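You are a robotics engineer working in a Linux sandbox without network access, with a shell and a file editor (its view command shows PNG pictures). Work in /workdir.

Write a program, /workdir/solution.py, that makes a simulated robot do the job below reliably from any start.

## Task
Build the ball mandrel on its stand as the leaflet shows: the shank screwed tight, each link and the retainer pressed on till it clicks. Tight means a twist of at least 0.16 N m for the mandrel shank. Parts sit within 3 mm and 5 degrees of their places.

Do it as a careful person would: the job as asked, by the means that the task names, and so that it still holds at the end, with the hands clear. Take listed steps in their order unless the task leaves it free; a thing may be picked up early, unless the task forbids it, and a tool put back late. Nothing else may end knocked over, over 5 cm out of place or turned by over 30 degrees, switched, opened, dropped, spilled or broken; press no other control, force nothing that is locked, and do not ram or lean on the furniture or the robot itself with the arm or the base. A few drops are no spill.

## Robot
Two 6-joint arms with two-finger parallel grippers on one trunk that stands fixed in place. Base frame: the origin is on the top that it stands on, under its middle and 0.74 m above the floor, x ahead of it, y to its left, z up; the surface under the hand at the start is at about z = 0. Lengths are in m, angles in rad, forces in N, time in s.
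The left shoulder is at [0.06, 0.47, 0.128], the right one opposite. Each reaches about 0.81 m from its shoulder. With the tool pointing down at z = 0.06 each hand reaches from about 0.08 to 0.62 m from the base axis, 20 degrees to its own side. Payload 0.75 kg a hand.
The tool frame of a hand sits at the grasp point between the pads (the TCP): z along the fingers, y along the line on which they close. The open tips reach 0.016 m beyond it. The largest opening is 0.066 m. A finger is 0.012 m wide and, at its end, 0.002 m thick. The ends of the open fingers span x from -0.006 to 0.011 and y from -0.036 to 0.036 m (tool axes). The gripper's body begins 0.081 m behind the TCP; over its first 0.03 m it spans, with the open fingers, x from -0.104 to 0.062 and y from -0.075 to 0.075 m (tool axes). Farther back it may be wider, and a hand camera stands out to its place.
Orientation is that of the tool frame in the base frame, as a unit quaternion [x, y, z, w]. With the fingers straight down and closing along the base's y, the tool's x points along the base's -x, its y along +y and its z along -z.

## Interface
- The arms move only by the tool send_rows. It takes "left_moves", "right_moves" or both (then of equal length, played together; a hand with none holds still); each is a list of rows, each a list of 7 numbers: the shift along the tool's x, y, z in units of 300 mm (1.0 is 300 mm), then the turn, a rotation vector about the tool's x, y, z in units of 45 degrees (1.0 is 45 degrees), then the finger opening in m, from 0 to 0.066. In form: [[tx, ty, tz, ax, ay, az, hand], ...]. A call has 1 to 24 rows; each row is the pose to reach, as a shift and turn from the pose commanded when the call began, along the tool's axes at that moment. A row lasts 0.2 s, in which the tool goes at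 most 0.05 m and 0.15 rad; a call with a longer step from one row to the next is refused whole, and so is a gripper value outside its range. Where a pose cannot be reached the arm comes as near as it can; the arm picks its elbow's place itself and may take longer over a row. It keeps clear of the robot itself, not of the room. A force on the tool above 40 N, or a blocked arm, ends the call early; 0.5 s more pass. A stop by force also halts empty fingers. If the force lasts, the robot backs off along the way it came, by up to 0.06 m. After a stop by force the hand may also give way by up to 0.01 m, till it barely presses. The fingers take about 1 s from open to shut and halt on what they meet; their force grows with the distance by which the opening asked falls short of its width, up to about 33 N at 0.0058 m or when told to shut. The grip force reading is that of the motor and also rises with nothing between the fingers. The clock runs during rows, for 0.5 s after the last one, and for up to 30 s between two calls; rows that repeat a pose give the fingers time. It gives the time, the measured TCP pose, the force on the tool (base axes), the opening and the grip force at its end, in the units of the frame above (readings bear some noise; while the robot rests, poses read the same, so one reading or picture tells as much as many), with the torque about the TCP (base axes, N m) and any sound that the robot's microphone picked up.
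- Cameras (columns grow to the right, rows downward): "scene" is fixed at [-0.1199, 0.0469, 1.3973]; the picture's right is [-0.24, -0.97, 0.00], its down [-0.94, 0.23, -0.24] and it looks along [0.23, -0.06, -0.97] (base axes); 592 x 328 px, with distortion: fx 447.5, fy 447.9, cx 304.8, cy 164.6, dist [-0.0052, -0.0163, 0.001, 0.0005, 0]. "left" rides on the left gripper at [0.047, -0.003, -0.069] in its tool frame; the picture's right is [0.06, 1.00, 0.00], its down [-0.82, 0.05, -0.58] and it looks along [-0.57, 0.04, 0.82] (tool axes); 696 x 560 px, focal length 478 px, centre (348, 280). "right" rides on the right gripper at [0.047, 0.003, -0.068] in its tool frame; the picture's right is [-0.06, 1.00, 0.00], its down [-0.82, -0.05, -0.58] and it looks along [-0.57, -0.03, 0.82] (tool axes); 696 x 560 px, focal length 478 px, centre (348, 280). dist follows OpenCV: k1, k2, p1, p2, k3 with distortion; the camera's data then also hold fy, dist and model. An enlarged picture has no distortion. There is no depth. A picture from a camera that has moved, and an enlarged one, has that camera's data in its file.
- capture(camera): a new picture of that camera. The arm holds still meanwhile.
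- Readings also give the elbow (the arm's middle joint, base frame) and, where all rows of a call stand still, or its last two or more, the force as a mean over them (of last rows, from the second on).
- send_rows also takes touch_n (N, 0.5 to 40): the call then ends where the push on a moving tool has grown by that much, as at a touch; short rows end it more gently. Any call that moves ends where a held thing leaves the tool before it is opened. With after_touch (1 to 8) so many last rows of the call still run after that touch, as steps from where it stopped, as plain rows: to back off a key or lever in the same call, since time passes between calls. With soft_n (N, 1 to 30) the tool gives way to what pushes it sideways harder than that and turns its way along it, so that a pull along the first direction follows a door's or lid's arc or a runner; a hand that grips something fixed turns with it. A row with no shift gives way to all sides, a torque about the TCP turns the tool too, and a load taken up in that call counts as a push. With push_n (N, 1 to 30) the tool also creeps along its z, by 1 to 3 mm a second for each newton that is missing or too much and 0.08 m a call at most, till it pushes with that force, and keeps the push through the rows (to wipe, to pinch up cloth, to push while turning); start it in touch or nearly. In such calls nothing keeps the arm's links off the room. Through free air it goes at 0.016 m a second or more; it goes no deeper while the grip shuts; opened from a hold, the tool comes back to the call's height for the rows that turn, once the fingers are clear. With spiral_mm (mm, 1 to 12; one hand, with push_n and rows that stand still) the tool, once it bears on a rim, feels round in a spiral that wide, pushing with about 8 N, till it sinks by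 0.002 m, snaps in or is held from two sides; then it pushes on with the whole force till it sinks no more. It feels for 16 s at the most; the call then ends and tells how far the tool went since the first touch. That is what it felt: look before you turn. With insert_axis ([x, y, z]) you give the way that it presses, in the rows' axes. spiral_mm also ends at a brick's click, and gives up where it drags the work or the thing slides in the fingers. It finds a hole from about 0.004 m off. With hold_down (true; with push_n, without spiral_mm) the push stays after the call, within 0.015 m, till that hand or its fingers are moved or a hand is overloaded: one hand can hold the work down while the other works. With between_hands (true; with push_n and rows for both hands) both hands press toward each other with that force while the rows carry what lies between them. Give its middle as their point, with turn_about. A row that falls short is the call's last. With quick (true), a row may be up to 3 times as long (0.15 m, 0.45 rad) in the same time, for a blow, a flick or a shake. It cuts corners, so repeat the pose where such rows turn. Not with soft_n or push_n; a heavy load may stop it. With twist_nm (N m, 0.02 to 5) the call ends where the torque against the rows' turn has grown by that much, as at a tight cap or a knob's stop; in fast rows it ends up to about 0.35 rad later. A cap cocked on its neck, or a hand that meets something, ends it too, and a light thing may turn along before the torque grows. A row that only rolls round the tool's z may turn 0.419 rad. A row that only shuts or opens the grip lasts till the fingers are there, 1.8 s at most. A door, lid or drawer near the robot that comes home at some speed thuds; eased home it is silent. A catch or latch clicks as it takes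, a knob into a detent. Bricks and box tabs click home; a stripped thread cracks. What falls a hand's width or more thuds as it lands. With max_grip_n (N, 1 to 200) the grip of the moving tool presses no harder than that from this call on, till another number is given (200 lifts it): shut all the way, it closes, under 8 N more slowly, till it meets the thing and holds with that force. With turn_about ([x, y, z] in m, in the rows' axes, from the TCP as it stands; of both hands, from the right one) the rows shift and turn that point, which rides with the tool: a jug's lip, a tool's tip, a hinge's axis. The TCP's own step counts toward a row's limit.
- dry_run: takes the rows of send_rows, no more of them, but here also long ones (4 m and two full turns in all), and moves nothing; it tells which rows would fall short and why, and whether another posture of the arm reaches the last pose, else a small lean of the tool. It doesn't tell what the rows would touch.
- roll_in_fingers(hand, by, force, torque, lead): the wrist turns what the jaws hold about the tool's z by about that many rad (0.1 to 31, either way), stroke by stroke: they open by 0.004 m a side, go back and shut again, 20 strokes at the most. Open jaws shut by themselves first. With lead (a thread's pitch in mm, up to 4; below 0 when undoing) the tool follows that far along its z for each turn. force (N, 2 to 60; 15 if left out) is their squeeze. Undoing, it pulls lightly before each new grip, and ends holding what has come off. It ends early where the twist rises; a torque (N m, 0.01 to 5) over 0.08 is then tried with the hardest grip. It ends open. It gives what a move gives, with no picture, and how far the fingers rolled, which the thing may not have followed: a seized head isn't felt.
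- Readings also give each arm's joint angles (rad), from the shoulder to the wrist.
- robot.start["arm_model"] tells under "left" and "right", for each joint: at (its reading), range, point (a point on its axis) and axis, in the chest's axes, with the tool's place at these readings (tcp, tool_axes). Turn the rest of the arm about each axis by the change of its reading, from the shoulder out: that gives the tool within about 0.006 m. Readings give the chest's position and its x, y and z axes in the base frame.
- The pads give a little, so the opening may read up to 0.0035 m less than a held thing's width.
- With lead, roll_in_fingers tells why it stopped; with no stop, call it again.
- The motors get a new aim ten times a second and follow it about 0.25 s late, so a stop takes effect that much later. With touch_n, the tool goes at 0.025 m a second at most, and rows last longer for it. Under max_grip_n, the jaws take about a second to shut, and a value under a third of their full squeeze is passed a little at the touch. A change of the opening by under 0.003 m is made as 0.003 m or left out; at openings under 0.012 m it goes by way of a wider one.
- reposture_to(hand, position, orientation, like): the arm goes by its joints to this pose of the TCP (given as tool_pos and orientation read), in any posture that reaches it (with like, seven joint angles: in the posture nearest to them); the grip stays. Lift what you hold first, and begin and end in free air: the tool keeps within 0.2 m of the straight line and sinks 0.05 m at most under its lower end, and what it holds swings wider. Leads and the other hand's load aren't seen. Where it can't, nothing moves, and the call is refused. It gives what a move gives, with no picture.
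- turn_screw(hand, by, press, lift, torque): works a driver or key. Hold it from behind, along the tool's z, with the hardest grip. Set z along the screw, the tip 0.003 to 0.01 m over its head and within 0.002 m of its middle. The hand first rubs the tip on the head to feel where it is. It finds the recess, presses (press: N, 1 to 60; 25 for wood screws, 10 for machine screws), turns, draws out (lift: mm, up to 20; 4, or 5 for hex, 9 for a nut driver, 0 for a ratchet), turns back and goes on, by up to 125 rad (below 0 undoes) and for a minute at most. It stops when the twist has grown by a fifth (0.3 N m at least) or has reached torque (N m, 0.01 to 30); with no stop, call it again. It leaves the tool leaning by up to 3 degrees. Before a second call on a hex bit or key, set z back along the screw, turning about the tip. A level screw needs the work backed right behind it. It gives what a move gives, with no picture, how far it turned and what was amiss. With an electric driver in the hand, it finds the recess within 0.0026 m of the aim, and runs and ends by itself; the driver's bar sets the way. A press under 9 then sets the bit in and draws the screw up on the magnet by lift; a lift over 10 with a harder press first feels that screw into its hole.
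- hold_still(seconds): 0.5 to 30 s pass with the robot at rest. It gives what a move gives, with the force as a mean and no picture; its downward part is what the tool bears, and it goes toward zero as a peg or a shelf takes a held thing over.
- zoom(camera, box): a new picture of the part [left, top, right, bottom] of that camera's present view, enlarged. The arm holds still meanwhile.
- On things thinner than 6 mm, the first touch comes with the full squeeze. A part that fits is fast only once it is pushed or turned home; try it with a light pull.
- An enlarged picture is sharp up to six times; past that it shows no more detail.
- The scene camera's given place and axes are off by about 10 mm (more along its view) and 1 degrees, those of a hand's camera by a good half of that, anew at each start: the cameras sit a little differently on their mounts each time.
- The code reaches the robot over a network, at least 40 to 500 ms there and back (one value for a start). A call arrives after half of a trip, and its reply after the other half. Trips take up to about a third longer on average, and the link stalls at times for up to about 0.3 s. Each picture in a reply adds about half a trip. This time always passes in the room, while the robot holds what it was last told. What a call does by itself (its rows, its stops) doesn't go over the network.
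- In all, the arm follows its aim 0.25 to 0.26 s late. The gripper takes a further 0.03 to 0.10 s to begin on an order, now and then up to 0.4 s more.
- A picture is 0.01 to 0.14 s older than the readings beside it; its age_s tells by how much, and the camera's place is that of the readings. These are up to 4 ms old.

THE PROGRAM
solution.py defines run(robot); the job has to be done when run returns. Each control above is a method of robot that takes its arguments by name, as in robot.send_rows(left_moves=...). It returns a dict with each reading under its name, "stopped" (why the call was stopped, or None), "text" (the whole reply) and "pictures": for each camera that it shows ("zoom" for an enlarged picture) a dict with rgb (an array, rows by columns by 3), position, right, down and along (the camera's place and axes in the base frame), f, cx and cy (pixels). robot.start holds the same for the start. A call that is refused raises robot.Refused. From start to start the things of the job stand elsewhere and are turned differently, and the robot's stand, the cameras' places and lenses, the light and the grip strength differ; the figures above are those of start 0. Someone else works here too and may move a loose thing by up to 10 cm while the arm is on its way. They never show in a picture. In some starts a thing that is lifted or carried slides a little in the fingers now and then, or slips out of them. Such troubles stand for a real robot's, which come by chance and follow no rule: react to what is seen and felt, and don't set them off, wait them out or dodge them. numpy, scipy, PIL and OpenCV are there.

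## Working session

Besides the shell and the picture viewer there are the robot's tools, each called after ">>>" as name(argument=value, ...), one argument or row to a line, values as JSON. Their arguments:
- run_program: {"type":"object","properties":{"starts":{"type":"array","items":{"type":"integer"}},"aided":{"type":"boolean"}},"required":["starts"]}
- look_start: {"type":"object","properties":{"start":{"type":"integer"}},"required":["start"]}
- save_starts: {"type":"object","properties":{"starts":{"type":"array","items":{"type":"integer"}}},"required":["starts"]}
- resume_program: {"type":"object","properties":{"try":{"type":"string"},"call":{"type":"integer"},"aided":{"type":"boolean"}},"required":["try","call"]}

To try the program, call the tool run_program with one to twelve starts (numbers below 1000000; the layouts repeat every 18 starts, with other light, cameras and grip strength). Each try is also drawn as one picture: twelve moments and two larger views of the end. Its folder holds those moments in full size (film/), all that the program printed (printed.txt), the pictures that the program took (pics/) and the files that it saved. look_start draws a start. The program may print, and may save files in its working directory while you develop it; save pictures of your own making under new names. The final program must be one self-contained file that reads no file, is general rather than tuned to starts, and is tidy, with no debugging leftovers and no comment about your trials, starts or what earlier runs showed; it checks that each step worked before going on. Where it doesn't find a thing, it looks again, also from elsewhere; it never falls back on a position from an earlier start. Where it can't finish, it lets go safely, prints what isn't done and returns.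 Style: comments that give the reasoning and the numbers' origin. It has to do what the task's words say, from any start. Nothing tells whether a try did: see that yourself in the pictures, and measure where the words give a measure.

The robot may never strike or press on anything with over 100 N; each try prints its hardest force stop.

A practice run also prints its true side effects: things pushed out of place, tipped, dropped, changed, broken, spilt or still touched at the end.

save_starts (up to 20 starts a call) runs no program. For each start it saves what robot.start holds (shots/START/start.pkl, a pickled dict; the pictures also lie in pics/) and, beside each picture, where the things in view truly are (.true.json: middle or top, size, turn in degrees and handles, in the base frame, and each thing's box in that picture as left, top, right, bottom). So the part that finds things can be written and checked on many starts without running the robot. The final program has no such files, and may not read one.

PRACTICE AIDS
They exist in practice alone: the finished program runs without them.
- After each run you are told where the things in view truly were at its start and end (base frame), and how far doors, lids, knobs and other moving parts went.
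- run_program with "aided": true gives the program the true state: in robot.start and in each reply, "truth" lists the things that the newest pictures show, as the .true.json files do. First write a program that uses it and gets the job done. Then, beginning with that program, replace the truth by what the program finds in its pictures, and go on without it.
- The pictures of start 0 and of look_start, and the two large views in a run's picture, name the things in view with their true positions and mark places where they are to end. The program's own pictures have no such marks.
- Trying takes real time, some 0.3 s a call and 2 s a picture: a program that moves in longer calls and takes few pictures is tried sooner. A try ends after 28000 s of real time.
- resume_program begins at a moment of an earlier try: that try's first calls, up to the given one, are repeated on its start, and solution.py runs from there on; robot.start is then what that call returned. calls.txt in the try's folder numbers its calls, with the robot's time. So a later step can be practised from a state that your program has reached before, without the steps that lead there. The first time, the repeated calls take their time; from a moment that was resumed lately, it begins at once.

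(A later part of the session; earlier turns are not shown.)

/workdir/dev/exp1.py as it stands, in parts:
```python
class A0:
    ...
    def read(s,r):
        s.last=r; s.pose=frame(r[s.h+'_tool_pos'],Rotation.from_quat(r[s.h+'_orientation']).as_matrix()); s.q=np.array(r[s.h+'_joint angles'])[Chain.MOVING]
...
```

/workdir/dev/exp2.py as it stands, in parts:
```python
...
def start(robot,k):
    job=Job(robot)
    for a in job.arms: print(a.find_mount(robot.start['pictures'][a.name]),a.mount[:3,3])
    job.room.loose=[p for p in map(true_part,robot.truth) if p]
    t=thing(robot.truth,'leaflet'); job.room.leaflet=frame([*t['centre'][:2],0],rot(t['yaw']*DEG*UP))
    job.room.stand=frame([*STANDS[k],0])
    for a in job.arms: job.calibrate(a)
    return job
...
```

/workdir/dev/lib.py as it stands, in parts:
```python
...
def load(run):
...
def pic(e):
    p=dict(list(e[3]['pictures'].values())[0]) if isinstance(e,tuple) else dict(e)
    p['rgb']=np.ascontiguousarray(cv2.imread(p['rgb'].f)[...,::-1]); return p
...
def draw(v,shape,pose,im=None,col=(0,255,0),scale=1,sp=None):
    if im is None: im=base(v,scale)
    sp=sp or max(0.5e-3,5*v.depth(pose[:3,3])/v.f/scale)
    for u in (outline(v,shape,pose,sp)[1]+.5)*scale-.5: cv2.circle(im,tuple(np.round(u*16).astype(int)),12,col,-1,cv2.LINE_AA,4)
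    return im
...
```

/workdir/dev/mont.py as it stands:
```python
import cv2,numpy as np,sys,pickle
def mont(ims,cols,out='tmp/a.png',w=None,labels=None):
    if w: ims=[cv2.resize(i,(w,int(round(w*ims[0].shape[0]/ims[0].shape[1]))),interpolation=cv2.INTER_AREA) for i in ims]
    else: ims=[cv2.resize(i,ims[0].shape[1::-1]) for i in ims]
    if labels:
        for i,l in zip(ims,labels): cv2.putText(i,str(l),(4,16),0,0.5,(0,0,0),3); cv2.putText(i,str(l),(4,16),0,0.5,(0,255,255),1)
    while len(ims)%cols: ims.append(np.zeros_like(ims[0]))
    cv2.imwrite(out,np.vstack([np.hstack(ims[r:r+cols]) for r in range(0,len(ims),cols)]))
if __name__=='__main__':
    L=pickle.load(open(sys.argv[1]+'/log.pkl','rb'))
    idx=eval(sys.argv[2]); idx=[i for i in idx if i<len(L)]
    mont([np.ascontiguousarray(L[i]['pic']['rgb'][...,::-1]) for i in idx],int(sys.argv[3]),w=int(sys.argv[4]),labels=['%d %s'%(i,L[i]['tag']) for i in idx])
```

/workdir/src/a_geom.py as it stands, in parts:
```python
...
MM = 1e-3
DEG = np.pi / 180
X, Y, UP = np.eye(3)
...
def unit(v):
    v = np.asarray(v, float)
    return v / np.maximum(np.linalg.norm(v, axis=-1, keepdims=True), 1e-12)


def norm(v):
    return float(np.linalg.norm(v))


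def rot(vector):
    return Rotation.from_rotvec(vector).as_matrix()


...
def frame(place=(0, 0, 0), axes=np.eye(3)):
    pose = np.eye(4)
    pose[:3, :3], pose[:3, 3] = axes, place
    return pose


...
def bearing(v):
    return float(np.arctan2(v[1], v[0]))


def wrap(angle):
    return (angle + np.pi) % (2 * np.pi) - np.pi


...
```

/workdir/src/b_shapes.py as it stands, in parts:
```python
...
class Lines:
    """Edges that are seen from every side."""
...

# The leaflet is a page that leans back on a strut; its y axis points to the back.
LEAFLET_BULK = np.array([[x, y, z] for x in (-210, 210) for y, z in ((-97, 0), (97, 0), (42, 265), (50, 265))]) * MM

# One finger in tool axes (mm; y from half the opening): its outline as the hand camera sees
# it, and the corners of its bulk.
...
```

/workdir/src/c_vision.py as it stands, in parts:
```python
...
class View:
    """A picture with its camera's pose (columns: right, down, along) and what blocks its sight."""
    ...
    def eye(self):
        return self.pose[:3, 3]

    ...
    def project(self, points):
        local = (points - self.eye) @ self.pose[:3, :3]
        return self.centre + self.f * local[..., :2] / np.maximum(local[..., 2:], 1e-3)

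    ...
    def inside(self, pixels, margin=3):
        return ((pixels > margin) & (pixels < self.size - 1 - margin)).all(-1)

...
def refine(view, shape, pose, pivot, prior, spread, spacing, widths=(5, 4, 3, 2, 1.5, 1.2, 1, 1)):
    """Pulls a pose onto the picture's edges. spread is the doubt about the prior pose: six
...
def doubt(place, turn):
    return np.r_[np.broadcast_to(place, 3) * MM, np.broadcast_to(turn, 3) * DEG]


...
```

>>> run_program(
  starts=[18,19,20,21,22,23,24,25,26],
  aided=true,
)

```text
start 18: the program ran to its end; ended at 33 s after 24 calls; force stops 0; side effects: none; picture: runs/020_start18/film.png
truly, at the start (base frame, m): mandrel ball middle [0.378, 0.243, 0.009], turned 76.0 degrees; mandrel ball middle [0.248, 0.221, 0.009], turned -169.0 degrees; mandrel ball middle [0.172, 0.333, 0.009], turned -177.0 degrees; mandrel shank middle [0.141, 0.006, 0.019], turned 127.0 degrees; steel mandrel link middle [0.39, -0.117, 0.01], turned -103.0 degrees; black mandrel link middle [0.383, -0.007, 0.01], turned -112.0 degrees; blue ball retainer middle [0.127, -0.337, 0.009], turned -135.0 degrees; leaflet middle [0.633, 0.098, 0.133], turned -95.0 degrees
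truly, at the end (base frame, m): mandrel ball middle [0.378, 0.243, 0.009], turned 76.0 degrees; mandrel ball middle [0.248, 0.221, 0.009], turned -169.0 degrees; mandrel ball middle [0.172, 0.333, 0.009], turned -177.0 degrees; mandrel shank middle [0.141, 0.006, 0.019], turned 127.0 degrees; steel mandrel link middle [0.39, -0.117, 0.01], turned -103.0 degrees; black mandrel link middle [0.383, -0.007, 0.01], turned -112.0 degrees; blue ball retainer middle [0.127, -0.337, 0.009], turned -135.0 degrees
True
[ 0.08 -0.33  1.57 -0.    1.91  0.  ] True
True
[ 0.08 -0.33  1.57  0.    1.91  0.  ] True
7

start 19: the program ran to its end; ended at 33 s after 24 calls; force stops 0; side effects: none; picture: runs/020_start19/film.png
truly, at the start (base frame, m): mandrel ball middle [0.087, 0.059, 0.009], turned -87.0 degrees; mandrel ball middle [0.195, -0.107, 0.009], turned 147.0 degrees; mandrel ball middle [0.367, 0.212, 0.009], turned -75.0 degrees; mandrel shank middle [0.106, -0.056, 0.019], turned 157.0 degrees; steel mandrel link middle [0.347, -0.215, 0.01], turned -3.0 degrees; black mandrel link middle [0.416, -0.081, 0.01], turned 135.0 degrees; blue ball retainer middle [0.374, -0.303, 0.009], turned 31.0 degrees; leaflet middle [0.605, -0.071, 0.133], turned -77.0 degrees
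truly, at the end (base frame, m): mandrel ball middle [0.087, 0.059, 0.009], turned -87.0 degrees; mandrel ball middle [0.195, -0.107, 0.009], turned 147.0 degrees; mandrel ball middle [0.367, 0.212, 0.009], turned -75.0 degrees; mandrel shank middle [0.106, -0.056, 0.019], turned 157.0 degrees; steel mandrel link middle [0.347, -0.215, 0.01], turned -3.0 degrees; black mandrel link middle [0.416, -0.081, 0.01], turned 135.0 degrees; blue ball retainer middle [0.374, -0.303, 0.009], turned 31.0 degrees
True
[ 0.08 -0.33  1.57 -0.    1.91  0.  ] True
True
[ 0.08 -0.34  1.57  0.    1.91  0.  ] True
7

start 20: the program ran to its end; ended at 34 s after 24 calls; force stops 0; side effects: none; picture: runs/020_start20/film.png
truly, at the start (base frame, m): mandrel ball middle [0.355, 0.076, 0.009], turned 34.0 degrees; mandrel ball middle [0.207, 0.096, 0.009], turned -163.0 degrees; mandrel ball middle [0.378, 0.219, 0.009], turned 141.0 degrees; mandrel shank middle [0.304, -0.203, 0.019], turned 27.0 degrees; steel mandrel link middle [0.266, 0.073, 0.01], turned -63.0 degrees; black mandrel link middle [0.386, -0.116, 0.01], turned 126.0 degrees; blue ball retainer middle [0.177, -0.019, 0.009], turned 170.0 degrees; leaflet middle [0.54, -0.09, 0.133], turned -88.0 degrees
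truly, at the end (base frame, m): mandrel ball middle [0.355, 0.076, 0.009], turned 34.0 degrees; mandrel ball middle [0.207, 0.096, 0.009], turned -163.0 degrees; mandrel ball middle [0.378, 0.219, 0.009], turned 141.0 degrees; mandrel shank middle [0.304, -0.203, 0.019], turned 27.0 degrees; steel mandrel link middle [0.266, 0.073, 0.01], turned -63.0 degrees; black mandrel link middle [0.386, -0.116, 0.01], turned 126.0 degrees; blue ball retainer middle [0.177, -0.019, 0.009], turned 170.0 degrees
True
[ 0.08 -0.33  1.57 -0.    1.91  0.  ] True
True
[ 0.08 -0.33  1.57  0.    1.91  0.  ] True
7

start 21: the program ran to its end; ended at 38 s after 24 calls; force stops 0; side effects: none; picture: runs/020_start21/film.png
truly, at the start (base frame, m): mandrel ball middle [0.315, 0.231, 0.009], turned -5.0 degrees; mandrel ball middle [0.112, 0.038, 0.009], turned 124.0 degrees; mandrel ball middle [0.166, 0.155, 0.009], turned 84.0 degrees; mandrel shank middle [0.33, 0.094, 0.019], turned 121.0 degrees; steel mandrel link middle [0.335, -0.226, 0.01], turned -110.0 degrees; black mandrel link middle [0.214, -0.178, 0.01], turned -150.0 degrees; blue ball retainer middle [0.394, -0.205, 0.009], turned -97.0 degrees; leaflet middle [0.562, -0.109, 0.133], turned -88.0 degrees
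truly, at the end (base frame, m): mandrel ball middle [0.315, 0.231, 0.009], turned -5.0 degrees; mandrel ball middle [0.112, 0.038, 0.009], turned 124.0 degrees; mandrel ball middle [0.166, 0.155, 0.009], turned 84.0 degrees; mandrel shank middle [0.33, 0.094, 0.019], turned 121.0 degrees; steel mandrel link middle [0.335, -0.226, 0.01], turned -110.0 degrees; black mandrel link middle [0.214, -0.178, 0.01], turned -150.0 degrees; blue ball retainer middle [0.394, -0.205, 0.009], turned -97.0 degrees
True
[ 0.08 -0.33  1.57 -0.    1.91  0.  ] True
True
[ 0.08 -0.34  1.57  0.    1.91  0.  ] True
7

start 22: the program ran to its end; ended at 32 s after 24 calls; force stops 0; side effects: none; picture: runs/020_start22/film.png
truly, at the start (base frame, m): mandrel ball middle [0.081, -0.164, 0.009], turned 18.0 degrees; mandrel ball middle [0.075, -0.248, 0.009], turned -23.0 degrees; mandrel ball middle [0.22, 0.05, 0.009], turned 26.0 degrees; mandrel shank middle [0.222, 0.25, 0.019], turned 1.0 degrees; steel mandrel link middle [0.011, 0.286, 0.01], turned -60.0 degrees; black mandrel link middle [0.12, 0.197, 0.01], turned -159.0 degrees; blue ball retainer middle [0.137, 0.353, 0.009], turned 171.0 degrees
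truly, at the end (base frame, m): mandrel ball middle [0.081, -0.164, 0.009], turned 18.0 degrees; mandrel ball middle [0.075, -0.248, 0.009], turned -23.0 degrees; mandrel ball middle [0.22, 0.05, 0.009], turned 26.0 degrees; mandrel shank middle [0.222, 0.25, 0.019], turned 1.0 degrees; steel mandrel link middle [0.011, 0.286, 0.01], turned -60.0 degrees; black mandrel link middle [0.12, 0.197, 0.01], turned -159.0 degrees; blue ball retainer middle [0.137, 0.353, 0.009], turned 171.0 degrees
True
[ 0.08 -0.34  1.57 -0.    1.91  0.  ] True
True
[ 0.08 -0.34  1.57  0.    1.91  0.  ] True
7

start 23: the program ran to its end; ended at 35 s after 24 calls; force stops 0; side effects: none; picture: runs/020_start23/film.png
truly, at the start (base frame, m): mandrel ball middle [0.186, -0.073, 0.009], turned 159.0 degrees; mandrel ball middle [0.138, 0.005, 0.009], turned 123.0 degrees; mandrel ball middle [0.26, 0.279, 0.009], turned 12.0 degrees; mandrel shank middle [0.204, 0.375, 0.019], turned -100.0 degrees; steel mandrel link middle [0.233, -0.176, 0.01], turned 59.0 degrees; black mandrel link middle [0.327, -0.25, 0.01], turned -135.0 degrees; blue ball retainer middle [0.382, -0.026, 0.009], turned 159.0 degrees; leaflet middle [0.614, 0.104, 0.133], turned -83.0 degrees
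truly, at the end (base frame, m): mandrel ball middle [0.186, -0.073, 0.009], turned 159.0 degrees; mandrel ball middle [0.138, 0.005, 0.009], turned 123.0 degrees; mandrel ball middle [0.26, 0.279, 0.009], turned 12.0 degrees; mandrel shank middle [0.204, 0.375, 0.019], turned -100.0 degrees; steel mandrel link middle [0.233, -0.176, 0.01], turned 59.0 degrees; black mandrel link middle [0.327, -0.25, 0.01], turned -135.0 degrees; blue ball retainer middle [0.382, -0.026, 0.009], turned 159.0 degrees
True
[ 0.08 -0.33  1.57 -0.    1.91  0.  ] True
True
[ 0.08 -0.34  1.57  0.    1.91  0.  ] True
7

start 24: the program ran to its end; ended at 35 s after 24 calls; force stops 0; side effects: none; picture: runs/020_start24/film.png
truly, at the start (base frame, m): mandrel ball middle [0.243, 0.119, 0.009], turned -24.0 degrees; mandrel ball middle [0.312, 0.072, 0.009], turned -55.0 degrees; mandrel ball middle [0.427, 0.029, 0.009], turned -152.0 degrees; mandrel shank middle [0.124, 0.058, 0.019], turned 143.0 degrees; steel mandrel link middle [0.389, -0.18, 0.01], turned -56.0 degrees; black mandrel link middle [0.189, -0.109, 0.01], turned 101.0 degrees; blue ball retainer middle [0.054, -0.129, 0.009], turned -117.0 degrees; leaflet middle [0.594, -0.189, 0.133], turned -97.0 degrees
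truly, at the end (base frame, m): mandrel ball middle [0.243, 0.119, 0.009], turned -24.0 degrees; mandrel ball middle [0.312, 0.072, 0.009], turned -55.0 degrees; mandrel ball middle [0.427, 0.029, 0.009], turned -152.0 degrees; mandrel shank middle [0.124, 0.058, 0.019], turned 143.0 degrees; steel mandrel link middle [0.389, -0.18, 0.01], turned -56.0 degrees; black mandrel link middle [0.189, -0.109, 0.01], turned 101.0 degrees; blue ball retainer middle [0.054, -0.129, 0.009], turned -117.0 degrees
True
[ 0.08 -0.34  1.57 -0.    1.91  0.  ] True
True
[ 0.08 -0.34  1.57  0.    1.91  0.  ] True
7

start 25: the program ran to its end; ended at 45 s after 24 calls; force stops 0; side effects: none; picture: runs/020_start25/film.png
truly, at the start (base frame, m): mandrel ball middle [0.403, 0.304, 0.009], turned -71.0 degrees; mandrel ball middle [0.323, 0.053, 0.009], turned -154.0 degrees; mandrel ball middle [0.411, 0.196, 0.009], turned -144.0 degrees; mandrel shank middle [0.172, -0.177, 0.019], turned -90.0 degrees; steel mandrel link middle [0.285, -0.186, 0.01], turned 17.0 degrees; black mandrel link middle [0.237, -0.266, 0.01], turned -172.0 degrees; blue ball retainer middle [0.415, -0.33, 0.009], turned 114.0 degrees; leaflet middle [0.612, 0.048, 0.133], turned -77.0 degrees
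truly, at the end (base frame, m): mandrel ball middle [0.403, 0.304, 0.009], turned -71.0 degrees; mandrel ball middle [0.323, 0.053, 0.009], turned -154.0 degrees; mandrel ball middle [0.411, 0.196, 0.009], turned -144.0 degrees; mandrel shank middle [0.172, -0.177, 0.019], turned -90.0 degrees; steel mandrel link middle [0.285, -0.186, 0.01], turned 17.0 degrees; black mandrel link middle [0.237, -0.266, 0.01], turned -172.0 degrees; blue ball retainer middle [0.415, -0.33, 0.009], turned 114.0 degrees
True
[ 0.08 -0.33  1.57 -0.    1.91  0.  ] True
True
[ 0.08 -0.33  1.57  0.    1.91  0.  ] True
7

start 26: the program ran to its end; ended at 40 s after 24 calls; force stops 0; side effects: none; picture: runs/020_start26/film.png
truly, at the start (base frame, m): mandrel ball middle [0.383, 0.201, 0.009], turned -112.0 degrees; mandrel ball middle [0.32, 0.112, 0.009], turned 90.0 degrees; mandrel ball middle [0.133, 0.167, 0.009], turned 134.0 degrees; mandrel shank middle [0.112, -0.09, 0.019], turned 170.0 degrees; steel mandrel link middle [0.158, -0.179, 0.01], turned -73.0 degrees; black mandrel link middle [0.355, -0.2, 0.01], turned -30.0 degrees; blue ball retainer middle [0.443, -0.202, 0.009], turned 120.0 degrees; leaflet middle [0.576, 0.056, 0.133], turned -89.0 degrees
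truly, at the end (base frame, m): mandrel ball middle [0.383, 0.201, 0.009], turned -112.0 degrees; mandrel ball middle [0.32, 0.112, 0.009], turned 90.0 degrees; mandrel ball middle [0.133, 0.167, 0.009], turned 134.0 degrees; mandrel shank middle [0.112, -0.09, 0.019], turned 170.0 degrees; steel mandrel link middle [0.158, -0.179, 0.01], turned -73.0 degrees; black mandrel link middle [0.355, -0.2, 0.01], turned -30.0 degrees; blue ball retainer middle [0.443, -0.202, 0.009], turned 120.0 degrees
True
[ 0.08 -0.34  1.57 -0.    1.91  0.  ] True
True
[ 0.08 -0.34  1.57  0.    1.91  0.  ] True
7
```

>>> run_program(
  starts=[27,28,29,30,31,32,33,34,35],
  aided=true,
)

```text
start 27: the program ran to its end; ended at 41 s after 24 calls; force stops 0; side effects: none; picture: runs/021_start27/film.png
truly, at the start (base frame, m): mandrel ball middle [0.05, 0.172, 0.009], turned 120.0 degrees; mandrel ball middle [0.09, 0.286, 0.009], turned -95.0 degrees; mandrel ball middle [0.119, 0.168, 0.009], turned -83.0 degrees; mandrel shank middle [0.139, -0.021, 0.019], turned 120.0 degrees; steel mandrel link middle [0.26, -0.082, 0.01], turned 134.0 degrees; black mandrel link middle [0.26, -0.002, 0.01], turned 46.0 degrees; blue ball retainer middle [0.127, -0.161, 0.009], turned -96.0 degrees; leaflet middle [0.556, -0.056, 0.133], turned -106.0 degrees
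truly, at the end (base frame, m): mandrel ball middle [0.05, 0.172, 0.009], turned 120.0 degrees; mandrel ball middle [0.09, 0.286, 0.009], turned -95.0 degrees; mandrel ball middle [0.119, 0.168, 0.009], turned -83.0 degrees; mandrel shank middle [0.139, -0.021, 0.019], turned 120.0 degrees; steel mandrel link middle [0.26, -0.082, 0.01], turned 134.0 degrees; black mandrel link middle [0.26, -0.002, 0.01], turned 46.0 degrees; blue ball retainer middle [0.127, -0.161, 0.009], turned -96.0 degrees
True
[ 0.08 -0.34  1.57 -0.    1.91  0.  ] True
True
[ 0.08 -0.34  1.57  0.    1.91  0.  ] True
7

start 28: the program ran to its end; ended at 35 s after 24 calls; force stops 0; side effects: none; picture: runs/021_start28/film.png
truly, at the start (base frame, m): mandrel ball middle [0.085, 0.224, 0.009], turned 128.0 degrees; mandrel ball middle [0.005, 0.091, 0.009], turned 146.0 degrees; mandrel ball middle [0.224, 0.112, 0.009], turned -123.0 degrees; mandrel shank middle [0.331, 0.256, 0.019], turned 132.0 degrees; steel mandrel link middle [0.183, -0.208, 0.01], turned -54.0 degrees; black mandrel link middle [0.148, -0.266, 0.01], turned 175.0 degrees; blue ball retainer middle [0.295, -0.202, 0.009], turned -25.0 degrees; leaflet middle [0.476, -0.078, 0.133], turned -95.0 degrees
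truly, at the end (base frame, m): mandrel ball middle [0.085, 0.224, 0.009], turned 128.0 degrees; mandrel ball middle [0.005, 0.091, 0.009], turned 146.0 degrees; mandrel ball middle [0.224, 0.112, 0.009], turned -123.0 degrees; mandrel shank middle [0.331, 0.256, 0.019], turned 132.0 degrees; steel mandrel link middle [0.183, -0.208, 0.01], turned -54.0 degrees; black mandrel link middle [0.148, -0.266, 0.01], turned 175.0 degrees; blue ball retainer middle [0.295, -0.202, 0.009], turned -25.0 degrees
True
[ 0.08 -0.33  1.57 -0.    1.91  0.  ] True
True
[ 0.08 -0.33  1.57  0.    1.91  0.  ] True
7

start 29: the program ran to its end; ended at 33 s after 24 calls; force stops 0; side effects: none; picture: runs/021_start29/film.png
truly, at the start (base frame, m): mandrel ball middle [0.484, 0.211, 0.009], turned -32.0 degrees; mandrel ball middle [0.347, -0.174, 0.009], turned -18.0 degrees; mandrel ball middle [0.151, 0.006, 0.009], turned -74.0 degrees; mandrel shank middle [0.238, 0.232, 0.019], turned 21.0 degrees; steel mandrel link middle [0.26, -0.256, 0.01], turned 35.0 degrees; black mandrel link middle [0.299, 0.039, 0.01], turned 162.0 degrees; blue ball retainer middle [0.408, -0.154, 0.009], turned -8.0 degrees; leaflet middle [0.555, -0.178, 0.133], turned -96.0 degrees
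truly, at the end (base frame, m): mandrel ball middle [0.484, 0.211, 0.009], turned -32.0 degrees; mandrel ball middle [0.347, -0.174, 0.009], turned -18.0 degrees; mandrel ball middle [0.151, 0.006, 0.009], turned -74.0 degrees; mandrel shank middle [0.238, 0.232, 0.019], turned 21.0 degrees; steel mandrel link middle [0.26, -0.256, 0.01], turned 35.0 degrees; black mandrel link middle [0.299, 0.039, 0.01], turned 162.0 degrees; blue ball retainer middle [0.408, -0.154, 0.009], turned -8.0 degrees; leaflet middle [0.555, -0.178, 0.133], turned -96.0 degrees
True
[ 0.08 -0.33  1.57 -0.    1.91  0.  ] True
True
[ 0.08 -0.33  1.57  0.    1.91  0.  ] True
8

start 30: the program ran to its end; ended at 38 s after 24 calls; force stops 0; side effects: none; picture: runs/021_start30/film.png
truly, at the start (base frame, m): mandrel ball middle [0.255, 0.24, 0.009], turned 49.0 degrees; mandrel ball middle [0.376, -0.154, 0.009], turned -152.0 degrees; mandrel ball middle [0.407, 0.252, 0.009], turned -46.0 degrees; mandrel shank middle [0.18, 0.095, 0.019], turned -139.0 degrees; steel mandrel link middle [0.384, 0.104, 0.01], turned -4.0 degrees; black mandrel link middle [0.252, -0.152, 0.01], turned 15.0 degrees; blue ball retainer middle [0.072, -0.266, 0.009], turned 17.0 degrees; leaflet middle [0.625, 0.05, 0.133], turned -87.0 degrees
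truly, at the end (base frame, m): mandrel ball middle [0.255, 0.24, 0.009], turned 49.0 degrees; mandrel ball middle [0.376, -0.154, 0.009], turned -152.0 degrees; mandrel ball middle [0.407, 0.252, 0.009], turned -46.0 degrees; mandrel shank middle [0.18, 0.095, 0.019], turned -139.0 degrees; steel mandrel link middle [0.384, 0.104, 0.01], turned -4.0 degrees; black mandrel link middle [0.252, -0.152, 0.01], turned 15.0 degrees; blue ball retainer middle [0.072, -0.266, 0.009], turned 17.0 degrees
True
[ 0.08 -0.34  1.57 -0.    1.91  0.  ] True
True
[ 0.08 -0.34  1.57  0.    1.91  0.  ] True
7

start 31: the program ran to its end; ended at 39 s after 24 calls; force stops 0; side effects: none; picture: runs/021_start31/film.png
truly, at the start (base frame, m): mandrel ball middle [0.159, 0.168, 0.009], turned -146.0 degrees; mandrel ball middle [0.353, 0.283, 0.009], turned -102.0 degrees; mandrel ball middle [0.329, 0.194, 0.009], turned 38.0 degrees; mandrel shank middle [0.147, -0.13, 0.019], turned 46.0 degrees; steel mandrel link middle [0.31, -0.2, 0.01], turned -132.0 degrees; black mandrel link middle [0.208, 0.054, 0.01], turned 3.0 degrees; blue ball retainer middle [0.375, -0.009, 0.009], turned 108.0 degrees; leaflet middle [0.59, -0.13, 0.133], turned -86.0 degrees
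truly, at the end (base frame, m): mandrel ball middle [0.159, 0.168, 0.009], turned -146.0 degrees; mandrel ball middle [0.353, 0.283, 0.009], turned -102.0 degrees; mandrel ball middle [0.329, 0.194, 0.009], turned 38.0 degrees; mandrel shank middle [0.147, -0.13, 0.019], turned 46.0 degrees; steel mandrel link middle [0.31, -0.2, 0.01], turned -132.0 degrees; black mandrel link middle [0.208, 0.054, 0.01], turned 3.0 degrees; blue ball retainer middle [0.375, -0.009, 0.009], turned 108.0 degrees
True
[ 0.08 -0.34  1.57 -0.    1.91  0.  ] True
True
[ 0.08 -0.33  1.57  0.    1.91  0.  ] True
7

start 32: the program ran to its end; ended at 38 s after 24 calls; force stops 0; side effects: none; picture: runs/021_start32/film.png
truly, at the start (base frame, m): mandrel ball middle [0.452, -0.143, 0.009], turned 170.0 degrees; mandrel ball middle [0.409, 0.124, 0.009], turned 146.0 degrees; mandrel ball middle [0.505, -0.309, 0.009], turned 165.0 degrees; mandrel shank middle [0.553, -0.068, 0.019], turned 38.0 degrees; steel mandrel link middle [0.45, 0.251, 0.01], turned 0.0 degrees; black mandrel link middle [0.434, 0.302, 0.01], turned 13.0 degrees; blue ball retainer middle [0.316, 0.125, 0.009], turned 141.0 degrees; leaflet middle [0.18, 0.048, 0.133], turned 90.0 degrees
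truly, at the end (base frame, m): mandrel ball middle [0.452, -0.143, 0.009], turned 170.0 degrees; mandrel ball middle [0.409, 0.124, 0.009], turned 146.0 degrees; mandrel ball middle [0.505, -0.309, 0.009], turned 165.0 degrees; mandrel shank middle [0.553, -0.068, 0.019], turned 38.0 degrees; steel mandrel link middle [0.45, 0.251, 0.01], turned 0.0 degrees; black mandrel link middle [0.434, 0.302, 0.01], turned 13.0 degrees; blue ball retainer middle [0.316, 0.125, 0.009], turned 141.0 degrees
True
[ 0.08 -0.34  1.57 -0.    1.91  0.  ] True
True
[ 0.08 -0.34  1.57  0.    1.91  0.  ] True
7

start 33: the program ran to its end; ended at 36 s after 24 calls; force stops 0; side effects: none; picture: runs/021_start33/film.png
truly, at the start (base frame, m): mandrel ball middle [0.319, 0.269, 0.009], turned -123.0 degrees; mandrel ball middle [0.186, 0.148, 0.009], turned -176.0 degrees; mandrel ball middle [0.069, 0.294, 0.009], turned 11.0 degrees; mandrel shank middle [0.171, -0.069, 0.02], turned -173.0 degrees; steel mandrel link middle [0.188, -0.168, 0.01], turned 65.0 degrees; black mandrel link middle [0.243, -0.254, 0.01], turned -26.0 degrees; blue ball retainer middle [0.342, -0.237, 0.009], turned 42.0 degrees; leaflet middle [0.515, -0.133, 0.133], turned -78.0 degrees
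truly, at the end (base frame, m): mandrel ball middle [0.319, 0.269, 0.009], turned -123.0 degrees; mandrel ball middle [0.186, 0.148, 0.009], turned -176.0 degrees; mandrel ball middle [0.069, 0.294, 0.009], turned 11.0 degrees; mandrel shank middle [0.171, -0.069, 0.02], turned -173.0 degrees; steel mandrel link middle [0.188, -0.168, 0.01], turned 65.0 degrees; black mandrel link middle [0.243, -0.254, 0.01], turned -26.0 degrees; blue ball retainer middle [0.342, -0.237, 0.009], turned 42.0 degrees; leaflet middle [0.515, -0.133, 0.133], turned -78.0 degrees
True
[ 0.08 -0.33  1.57 -0.    1.91  0.  ] True
True
[ 0.08 -0.33  1.57  0.    1.91  0.  ] True
7

start 34: the program ran to its end; ended at 38 s after 24 calls; force stops 0; side effects: none; picture: runs/021_start34/film.png
truly, at the start (base frame, m): mandrel ball middle [0.341, 0.337, 0.009], turned -123.0 degrees; mandrel ball middle [0.179, 0.076, 0.009], turned -99.0 degrees; mandrel ball middle [0.231, 0.201, 0.009], turned -92.0 degrees; mandrel shank middle [0.398, 0.085, 0.019], turned 83.0 degrees; steel mandrel link middle [0.136, -0.272, 0.01], turned -88.0 degrees; black mandrel link middle [0.154, -0.203, 0.01], turned -17.0 degrees; blue ball retainer middle [0.33, -0.149, 0.009], turned -55.0 degrees; leaflet middle [0.579, -0.064, 0.133], turned -93.0 degrees
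truly, at the end (base frame, m): mandrel ball middle [0.341, 0.337, 0.009], turned -123.0 degrees; mandrel ball middle [0.179, 0.076, 0.009], turned -99.0 degrees; mandrel ball middle [0.231, 0.201, 0.009], turned -92.0 degrees; mandrel shank middle [0.398, 0.085, 0.019], turned 83.0 degrees; steel mandrel link middle [0.136, -0.272, 0.01], turned -88.0 degrees; black mandrel link middle [0.154, -0.203, 0.01], turned -17.0 degrees; blue ball retainer middle [0.33, -0.149, 0.009], turned -55.0 degrees
True
[ 0.08 -0.34  1.57 -0.    1.91  0.  ] True
True
[ 0.08 -0.34  1.57  0.    1.91  0.  ] True
7

start 35: the program ran to its end; ended at 32 s after 24 calls; force stops 0; side effects: none; picture: runs/021_start35/film.png
truly, at the start (base frame, m): mandrel ball middle [0.031, 0.179, 0.009], turned 101.0 degrees; mandrel ball middle [0.235, 0.301, 0.009], turned 93.0 degrees; mandrel ball middle [0.343, 0.303, 0.009], turned 80.0 degrees; mandrel shank middle [0.291, 0.143, 0.019], turned -147.0 degrees; steel mandrel link middle [0.296, -0.128, 0.01], turned -51.0 degrees; black mandrel link middle [0.204, -0.145, 0.01], turned 65.0 degrees; blue ball retainer middle [0.302, -0.205, 0.009], turned -138.0 degrees; leaflet middle [0.54, -0.11, 0.133], turned -73.0 degrees
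truly, at the end (base frame, m): mandrel ball middle [0.031, 0.179, 0.009], turned 101.0 degrees; mandrel ball middle [0.235, 0.301, 0.009], turned 93.0 degrees; mandrel ball middle [0.343, 0.303, 0.009], turned 80.0 degrees; mandrel shank middle [0.291, 0.143, 0.019], turned -147.0 degrees; steel mandrel link middle [0.296, -0.128, 0.01], turned -51.0 degrees; black mandrel link middle [0.204, -0.145, 0.01], turned 65.0 degrees; blue ball retainer middle [0.302, -0.205, 0.009], turned -138.0 degrees
True
[ 0.08 -0.34  1.57 -0.    1.91  0.  ] True
True
[ 0.08 -0.34  1.57  0.    1.91  0.  ] True
7
```

```bash
cd /workdir && cat > dev/data.py <<'E'
import sys; sys.path.insert(0,'/workdir/dev')
from lib import *
def data(k):
    D=load(glob.glob(f'/workdir/runs/02[01]_start{k}')[0]); E=[e for e in D['events'] if e[3].get('pictures')]
    scene=pic(E[0]); T=E[0][3]['truth']
    zooms=[pic(e) for e in E if e[1]=='zoom']; hands=[(e[2]['camera'],pic(e)) for e in E[1:] if e[1]=='capture']
    return D,scene,T,zooms,hands
KIND={'mandrel ball':'ball','mandrel shank':'shank','steel mandrel link':'steel link','black mandrel link':'black link','blue ball retainer':'retainer'}
E
python3 - <<'E'
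exec(open('dev/data.py').read())
ims=[]
for k in range(18,36):
    D,scene,T,zooms,hands=data(k); ims.append(np.ascontiguousarray(scene['rgb'][...,::-1])); print(k,len(T),len(zooms),len(hands),zooms[0]['rgb'].shape,zooms[0]['f'],zooms[0]['cx'],np.abs(zooms[0]['along']-scene['along']).max())
mont(ims,3,w=592,labels=range(18,36))
E
```

```text
18 7 7 6 (328, 592, 3) 2242.8 515.9 0.0
19 7 7 6 (328, 592, 3) 2225.9 578.6 0.0
20 7 7 6 (328, 592, 3) 2223.9 660.7 0.0
21 7 7 6 (328, 592, 3) 2111.7 700.3 0.0
22 7 7 6 (328, 592, 3) 2225.9 733.1 0.0
23 7 7 6 (328, 592, 3) 1838.2 178.0 0.0
24 7 7 6 (328, 592, 3) 1582.2 518.9 0.0
25 7 7 6 (328, 592, 3) 1774.5 135.8 0.0
26 7 7 6 (328, 592, 3) 1927.8 485.6 0.0
27 7 7 6 (328, 592, 3) 1753.8 516.3 0.0
28 7 7 6 (328, 592, 3) 2186.9 774.7 0.0
29 8 7 6 (328, 592, 3) 2220.7 695.1 0.0
30 7 7 6 (328, 592, 3) 1471.2 518.5 0.0
31 7 7 6 (328, 592, 3) 2222.3 610.6 0.0
32 7 7 6 (328, 592, 3) 1930.8 302.4 0.0
33 7 7 6 (328, 592, 3) 2223.1 488.9 0.0
34 7 7 6 (328, 592, 3) 1604.1 809.2 0.0
35 7 7 6 (328, 592, 3) 2225.9 837.8 0.0
```

View /workdir/tmp/a.png

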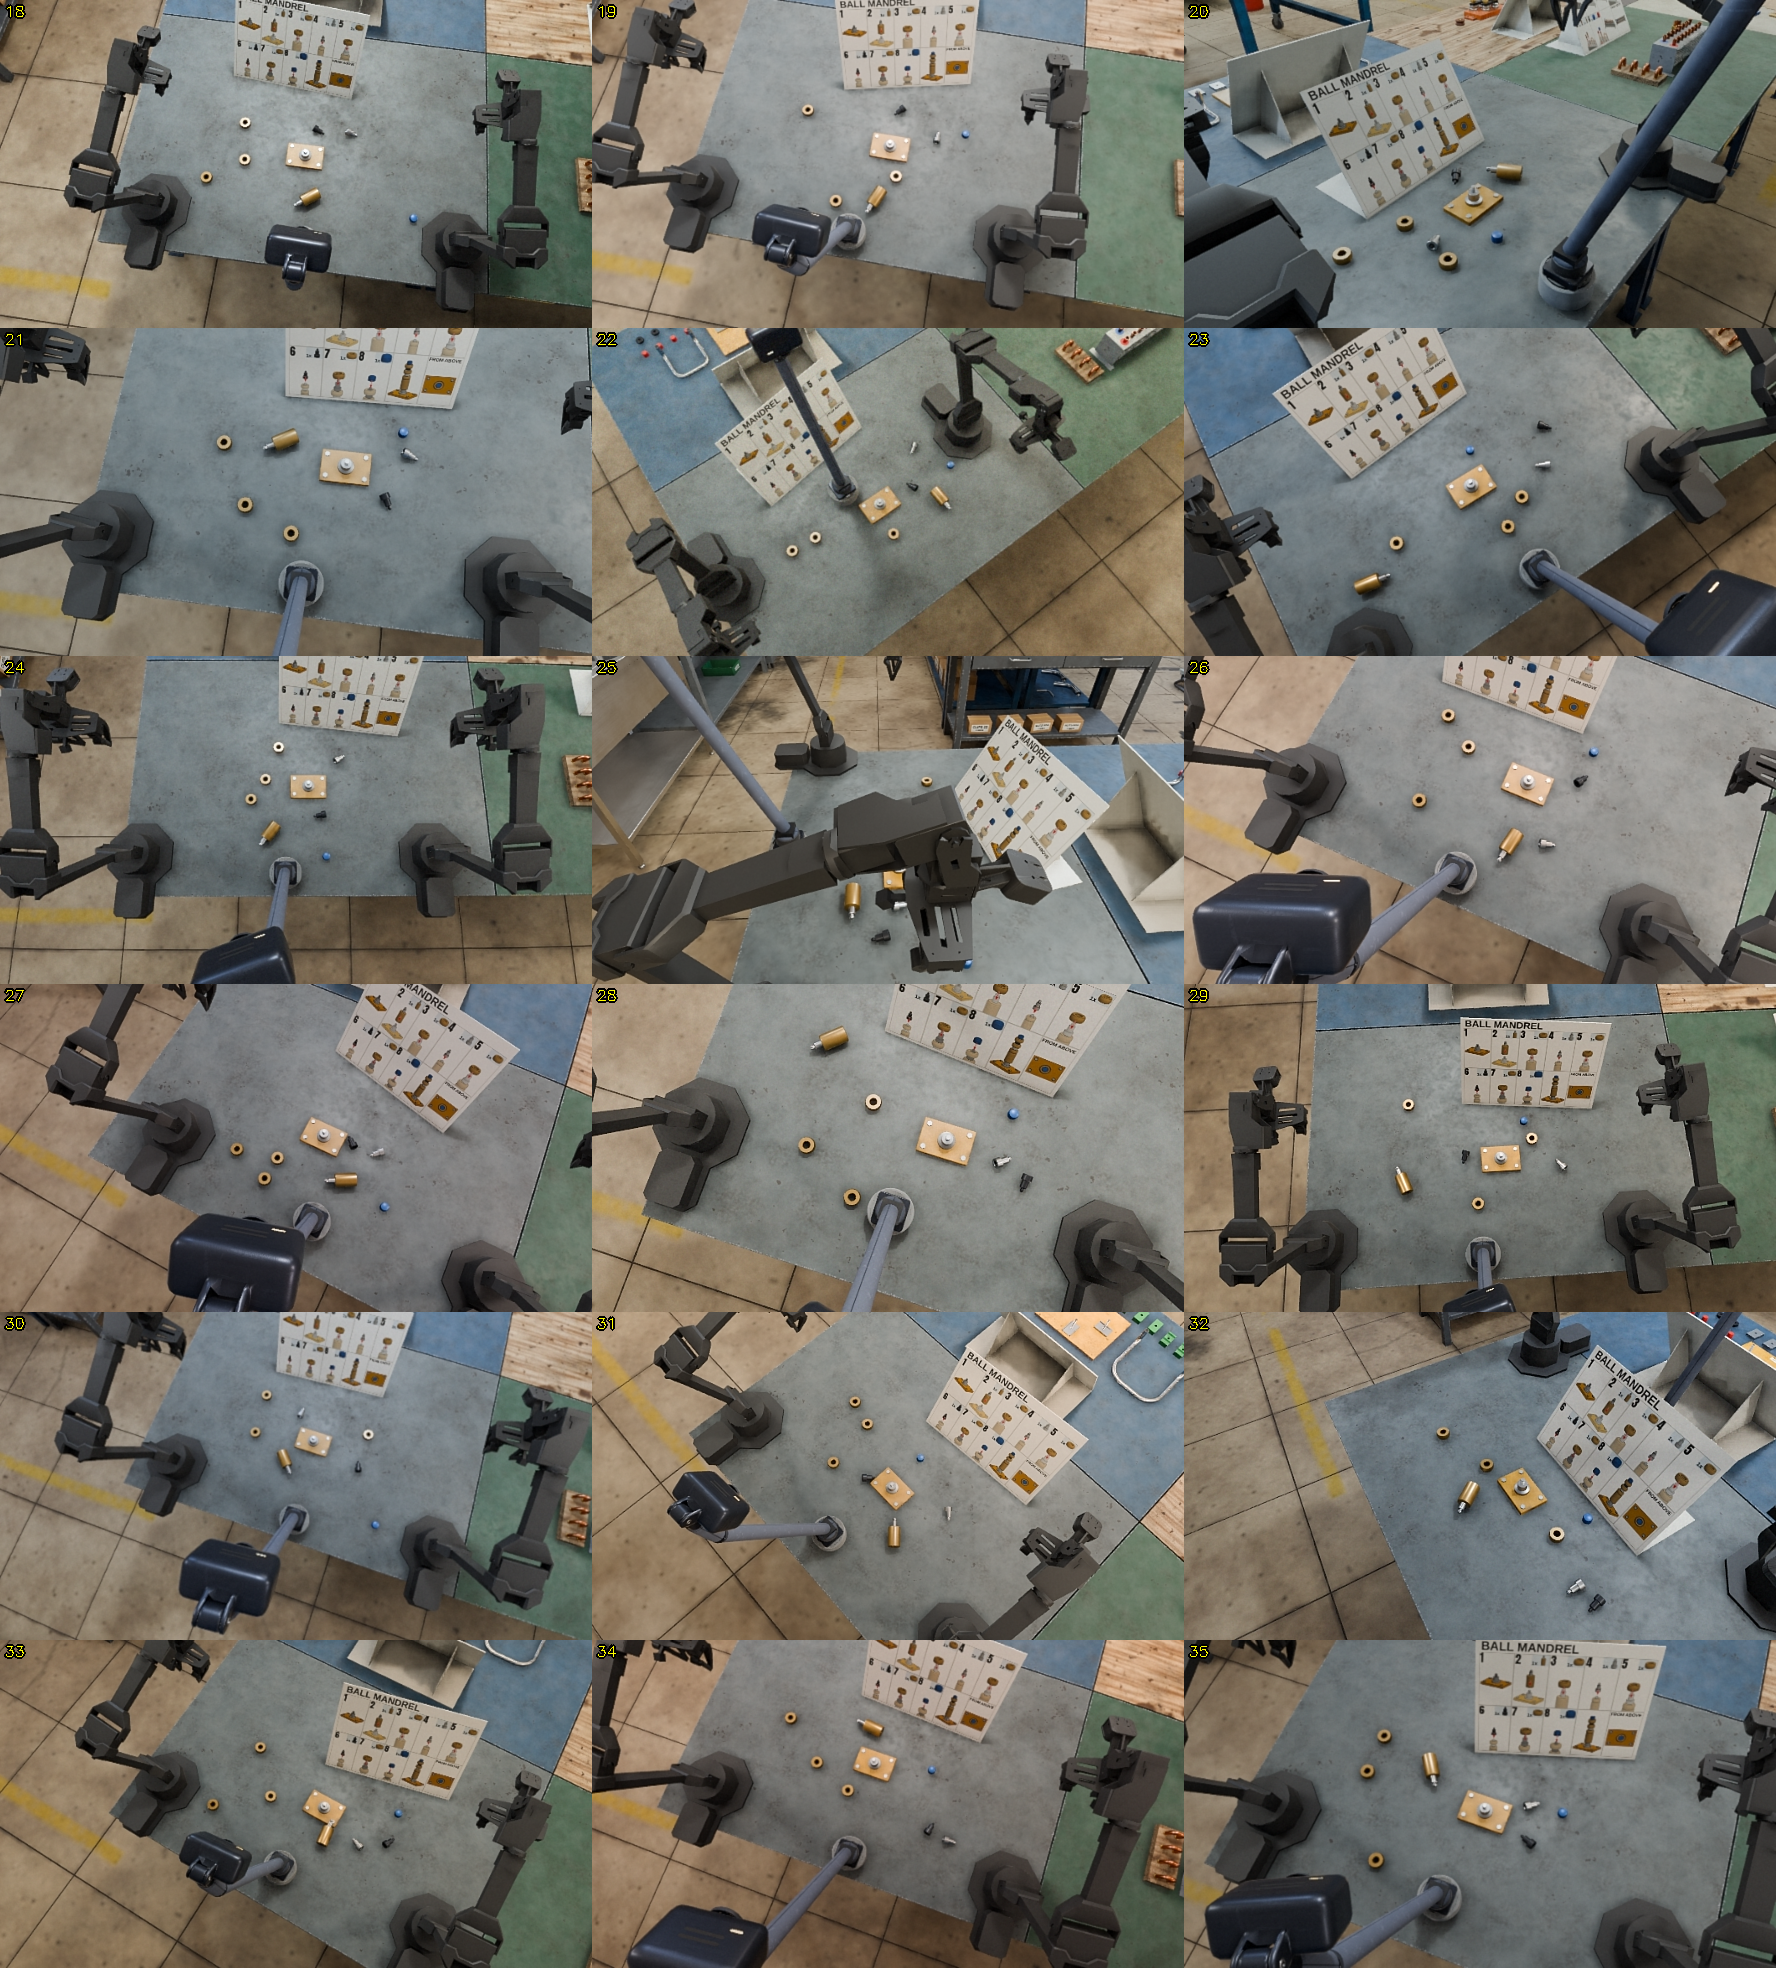

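```bash
cd /workdir && python3 - <<'E'
s=open('src/b_shapes.py').read()
old=s[s.index("# The leaflet is a page"):s.index("# One finger in tool axes")]
new='''# The leaflet is an A3 page that leans back on a strut; its y axis points to the back. Whatever
# stands behind it is out of sight, so its bulk takes in a good stretch there.
PAGE = np.array([[-210, -97, 0], [210, -97, 0], [210, 42, 265], [-210, 42, 265]]) * MM
LEAFLET_BULK = np.vstack([PAGE, PAGE * [1, 0, 1] + 0.35 * Y])

'''
open('src/b_shapes.py','w').write(s.replace(old,new))
E
cat > src/g_find.py <<'E'
# ---------------------------------------------------------------- searching a picture

def find_leaflet(view):
    """The leaflet's pose, or None: a bright, printed rectangle of known size and slope."""
    light = np.log(view.smooth.min(2) + 10)
    size = int(0.05 * view.f / max(view.eye[2], 0.5)) | 1
    paper = cv2.morphologyEx(light, cv2.MORPH_CLOSE, np.ones((size, size), np.uint8))
    ink = cv2.blur(np.clip(paper - light - 0.12, 0, 0.3), (size, size))
    paper -= np.median(paper)

    def on_page(across, up):
        return PAGE[0] + np.outer(across, PAGE[1] - PAGE[0]) + np.outer(up, PAGE[3] - PAGE[0])

    # Samples 15 mm inside and outside the rim, and all over the page.
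    steps, ones = np.linspace(0.08, 0.92, 8), np.ones(8)
    inner, outer = (on_page(np.r_[steps, steps, ones * by / 420, 1 - ones * by / 420],
                            np.r_[ones * by / 297, 1 - ones * by / 297, steps, steps]) for by in (15, -15))
    middle = on_page(*np.mgrid[0.1:0.9:6j, 0.12:0.8:4j].reshape(2, -1))
    places = np.c_[np.mgrid[-0.8:0.9:0.015, -0.7:0.7:0.015].reshape(2, -1).T, np.zeros(114 * 94)]
    places = places[(np.linalg.norm(places, axis=1) < 0.85) & view.inside(view.project(places), -60)]
    found = []
    for yaw in np.arange(0, 360, 5) * DEG:
        turn = rot(yaw * UP)
        spots = places[unit((places - view.eye) * [1, 1, 0]) @ turn[:, 1] > -0.1]

        def sample(picture, points):
            pixels = view.project(spots[:, None] + points @ turn.T).astype(np.float32)
            return cv2.remap(picture, pixels, None, cv2.INTER_LINEAR, borderValue=np.nan)

        if len(spots):
            rim = np.nan_to_num(np.clip(sample(paper, inner) - sample(paper, outer), -0.1, 0.1) / 0.1, nan=0.2)
            printed = np.minimum(np.clip(sample(ink, middle) / 0.03, 0, 1), 1 + sample(paper, middle) / 0.15)
            spilt = np.clip(sample(ink, outer) / 0.06, 0, 1)
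            merit = rim.mean(1) + np.nan_to_num(printed.clip(-1, 1), nan=0.4).mean(1) - 0.3 * np.nan_to_num(spilt).mean(1)
            found.append((merit.max(), frame(spots[merit.argmax()], turn)))
    rim = Lines(PAGE[[0, 1, 2, 3, 0]])
    fits = [(merit, refine(view, rim, pose, PAGE[:2].mean(0), pose, doubt((20, 20, 3), (0.5, 0.5, 5)), 0.008))
            for merit, pose in sorted(found, key=lambda item: -item[0])[:3]]
    merit, fit = max(fits, key=lambda item: item[0] + item[1].score)
    return merit, fit
E
cat > dev/t2.py <<'E'
exec(open('/workdir/dev/data.py').read())
import json
ims=[]
for k in range(18,36):
    D,scene,T,zooms,hands=data(k); t=[t for t in D['start']['truth']+T if t['name']=='leaflet']
    for tag,p in (('park',scene),('start',pic(D['start']['pictures']['scene'])),('shot',pickle.load(open(f'shots/{k-18}/start.pkl','rb'))['pictures']['scene'])):
        v=View(p); t0=time.time(); m,f=find_leaflet(v)
        print(k,tag,round(m,2),round(f.score,2),((f.pose[:2,3]-t[0]['centre'][:2])*1e3).round(),round(wrap(bearing(f.pose[:3,0])-t[0]['yaw']*DEG)/DEG,1)) if t else print(k,tag,round(m,2),round(f.score,2),f.pose[:3,3],bearing(f.pose[:3,0])/DEG,time.time()-t0)
        if tag=='park': ims.append(draw(v,Lines(PAGE[[0,1,2,3,0]]),f.pose))
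mont(ims,4,w=440,labels=range(18,36))
E
python3 dev/t2.py
```

```text
18 park 1.31 0.71 [-14.  28.] -0.1
18 start 1.32 0.56 [-13.  28.] 0.3
18 shot 1.25 0.76 [ 4. 21.] -0.0
19 park 1.49 0.98 [ 5. 19.] -0.5
19 start 1.33 0.71 [ 6. 18.] -0.7
19 shot 1.24 0.71 [  7. -10.] -0.2
20 park 1.46 0.75 [21. -1.] -0.4
20 start 1.27 0.68 [22. -2.] -0.4
20 shot 1.32 0.64 [ 16. -23.] 0.2
21 park 1.35 1.0 [ 18. -10.] -0.2
21 start 1.16 0.57 [23. 23.] 0.5
21 shot 1.27 0.73 [-17.   8.] 1.1
22 park 1.69 0.88 [-0.2262 -0.0301  0.0021] 99.62468802164277 1.732177972793579
22 start 1.72 0.89 [-0.2262 -0.0301  0.0019] 99.6176760875752 1.755695104598999
22 shot 1.71 0.84 [-0.2614 -0.0468  0.0147] 99.53093057968772 1.5587472915649414
23 park 1.61 0.94 [-5.  0.] 0.8
23 start 1.41 0.78 [-3. -1.] -0.9
23 shot 1.39 0.83 [-13. -10.] 0.4
24 park 1.53 0.99 [ 4. 17.] 0.3
24 start 1.18 0.65 [ 14. 119.] -0.0
24 shot 1.38 0.6 [-23.   6.] 3.4
25 park 1.53 0.6 [  1. -54.] 3.0
25 start 1.59 0.9 [ -3. -29.] -1.2
25 shot 1.32 0.61 [-18.  13.] -5.6
26 park 1.13 0.9 [27. -4.] -0.9
26 start 0.98 0.33 [ 37. -61.] -27.9
26 shot 1.38 0.8 [ 23. -17.] -1.7
27 park 1.63 0.97 [ 0. -6.] 0.9
27 start 1.17 0.82 [-0. -6.] 0.9
27 shot 1.08 0.69 [  9. -15.] -0.1
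28 park 1.19 0.99 [-2.  4.] -0.2
28 start 1.15 0.79 [-3.  4.] -0.1
28 shot 1.56 0.68 [ 1. 35.] -0.8
29 park 1.54 0.96 [-6. 10.] 0.1
29 start 1.34 0.47 [ 55. -12.] 5.1
29 shot 1.28 0.51 [15. -9.] -4.1
30 park 1.59 1.0 [  3. -13.] 0.2
30 start 1.24 0.73 [  3. -12.] -0.6
30 shot 1.23 0.8 [ 6. 18.] 2.3
31 park 1.71 0.86 [-10.  15.] -0.2
31 start 1.71 0.76 [-10.  15.] -0.3
31 shot 1.4 0.66 [ 1. 29.] 0.7
32 park 1.57 0.93 [4. 4.] -0.2
32 start 1.22 0.39 [-22.  -6.] 7.2
32 shot 1.22 0.33 [ -48. -131.] 96.9
33 park 1.72 1.0 [-11.  -6.] 0.1
33 start 1.49 0.87 [-8. -6.] -0.1
33 shot 1.3 0.69 [-23.   0.] 1.3
34 park 1.47 0.89 [ 6. 10.] -1.0
34 start 1.3 0.72 [10. 10.] 0.9
34 shot 1.39 0.79 [ -1. -22.] 1.5
35 park 1.64 1.0 [11. 10.] 1.3
35 start 1.45 0.84 [12. 10.] 1.8
35 shot 1.32 0.63 [-31.  14.] -1.6
```

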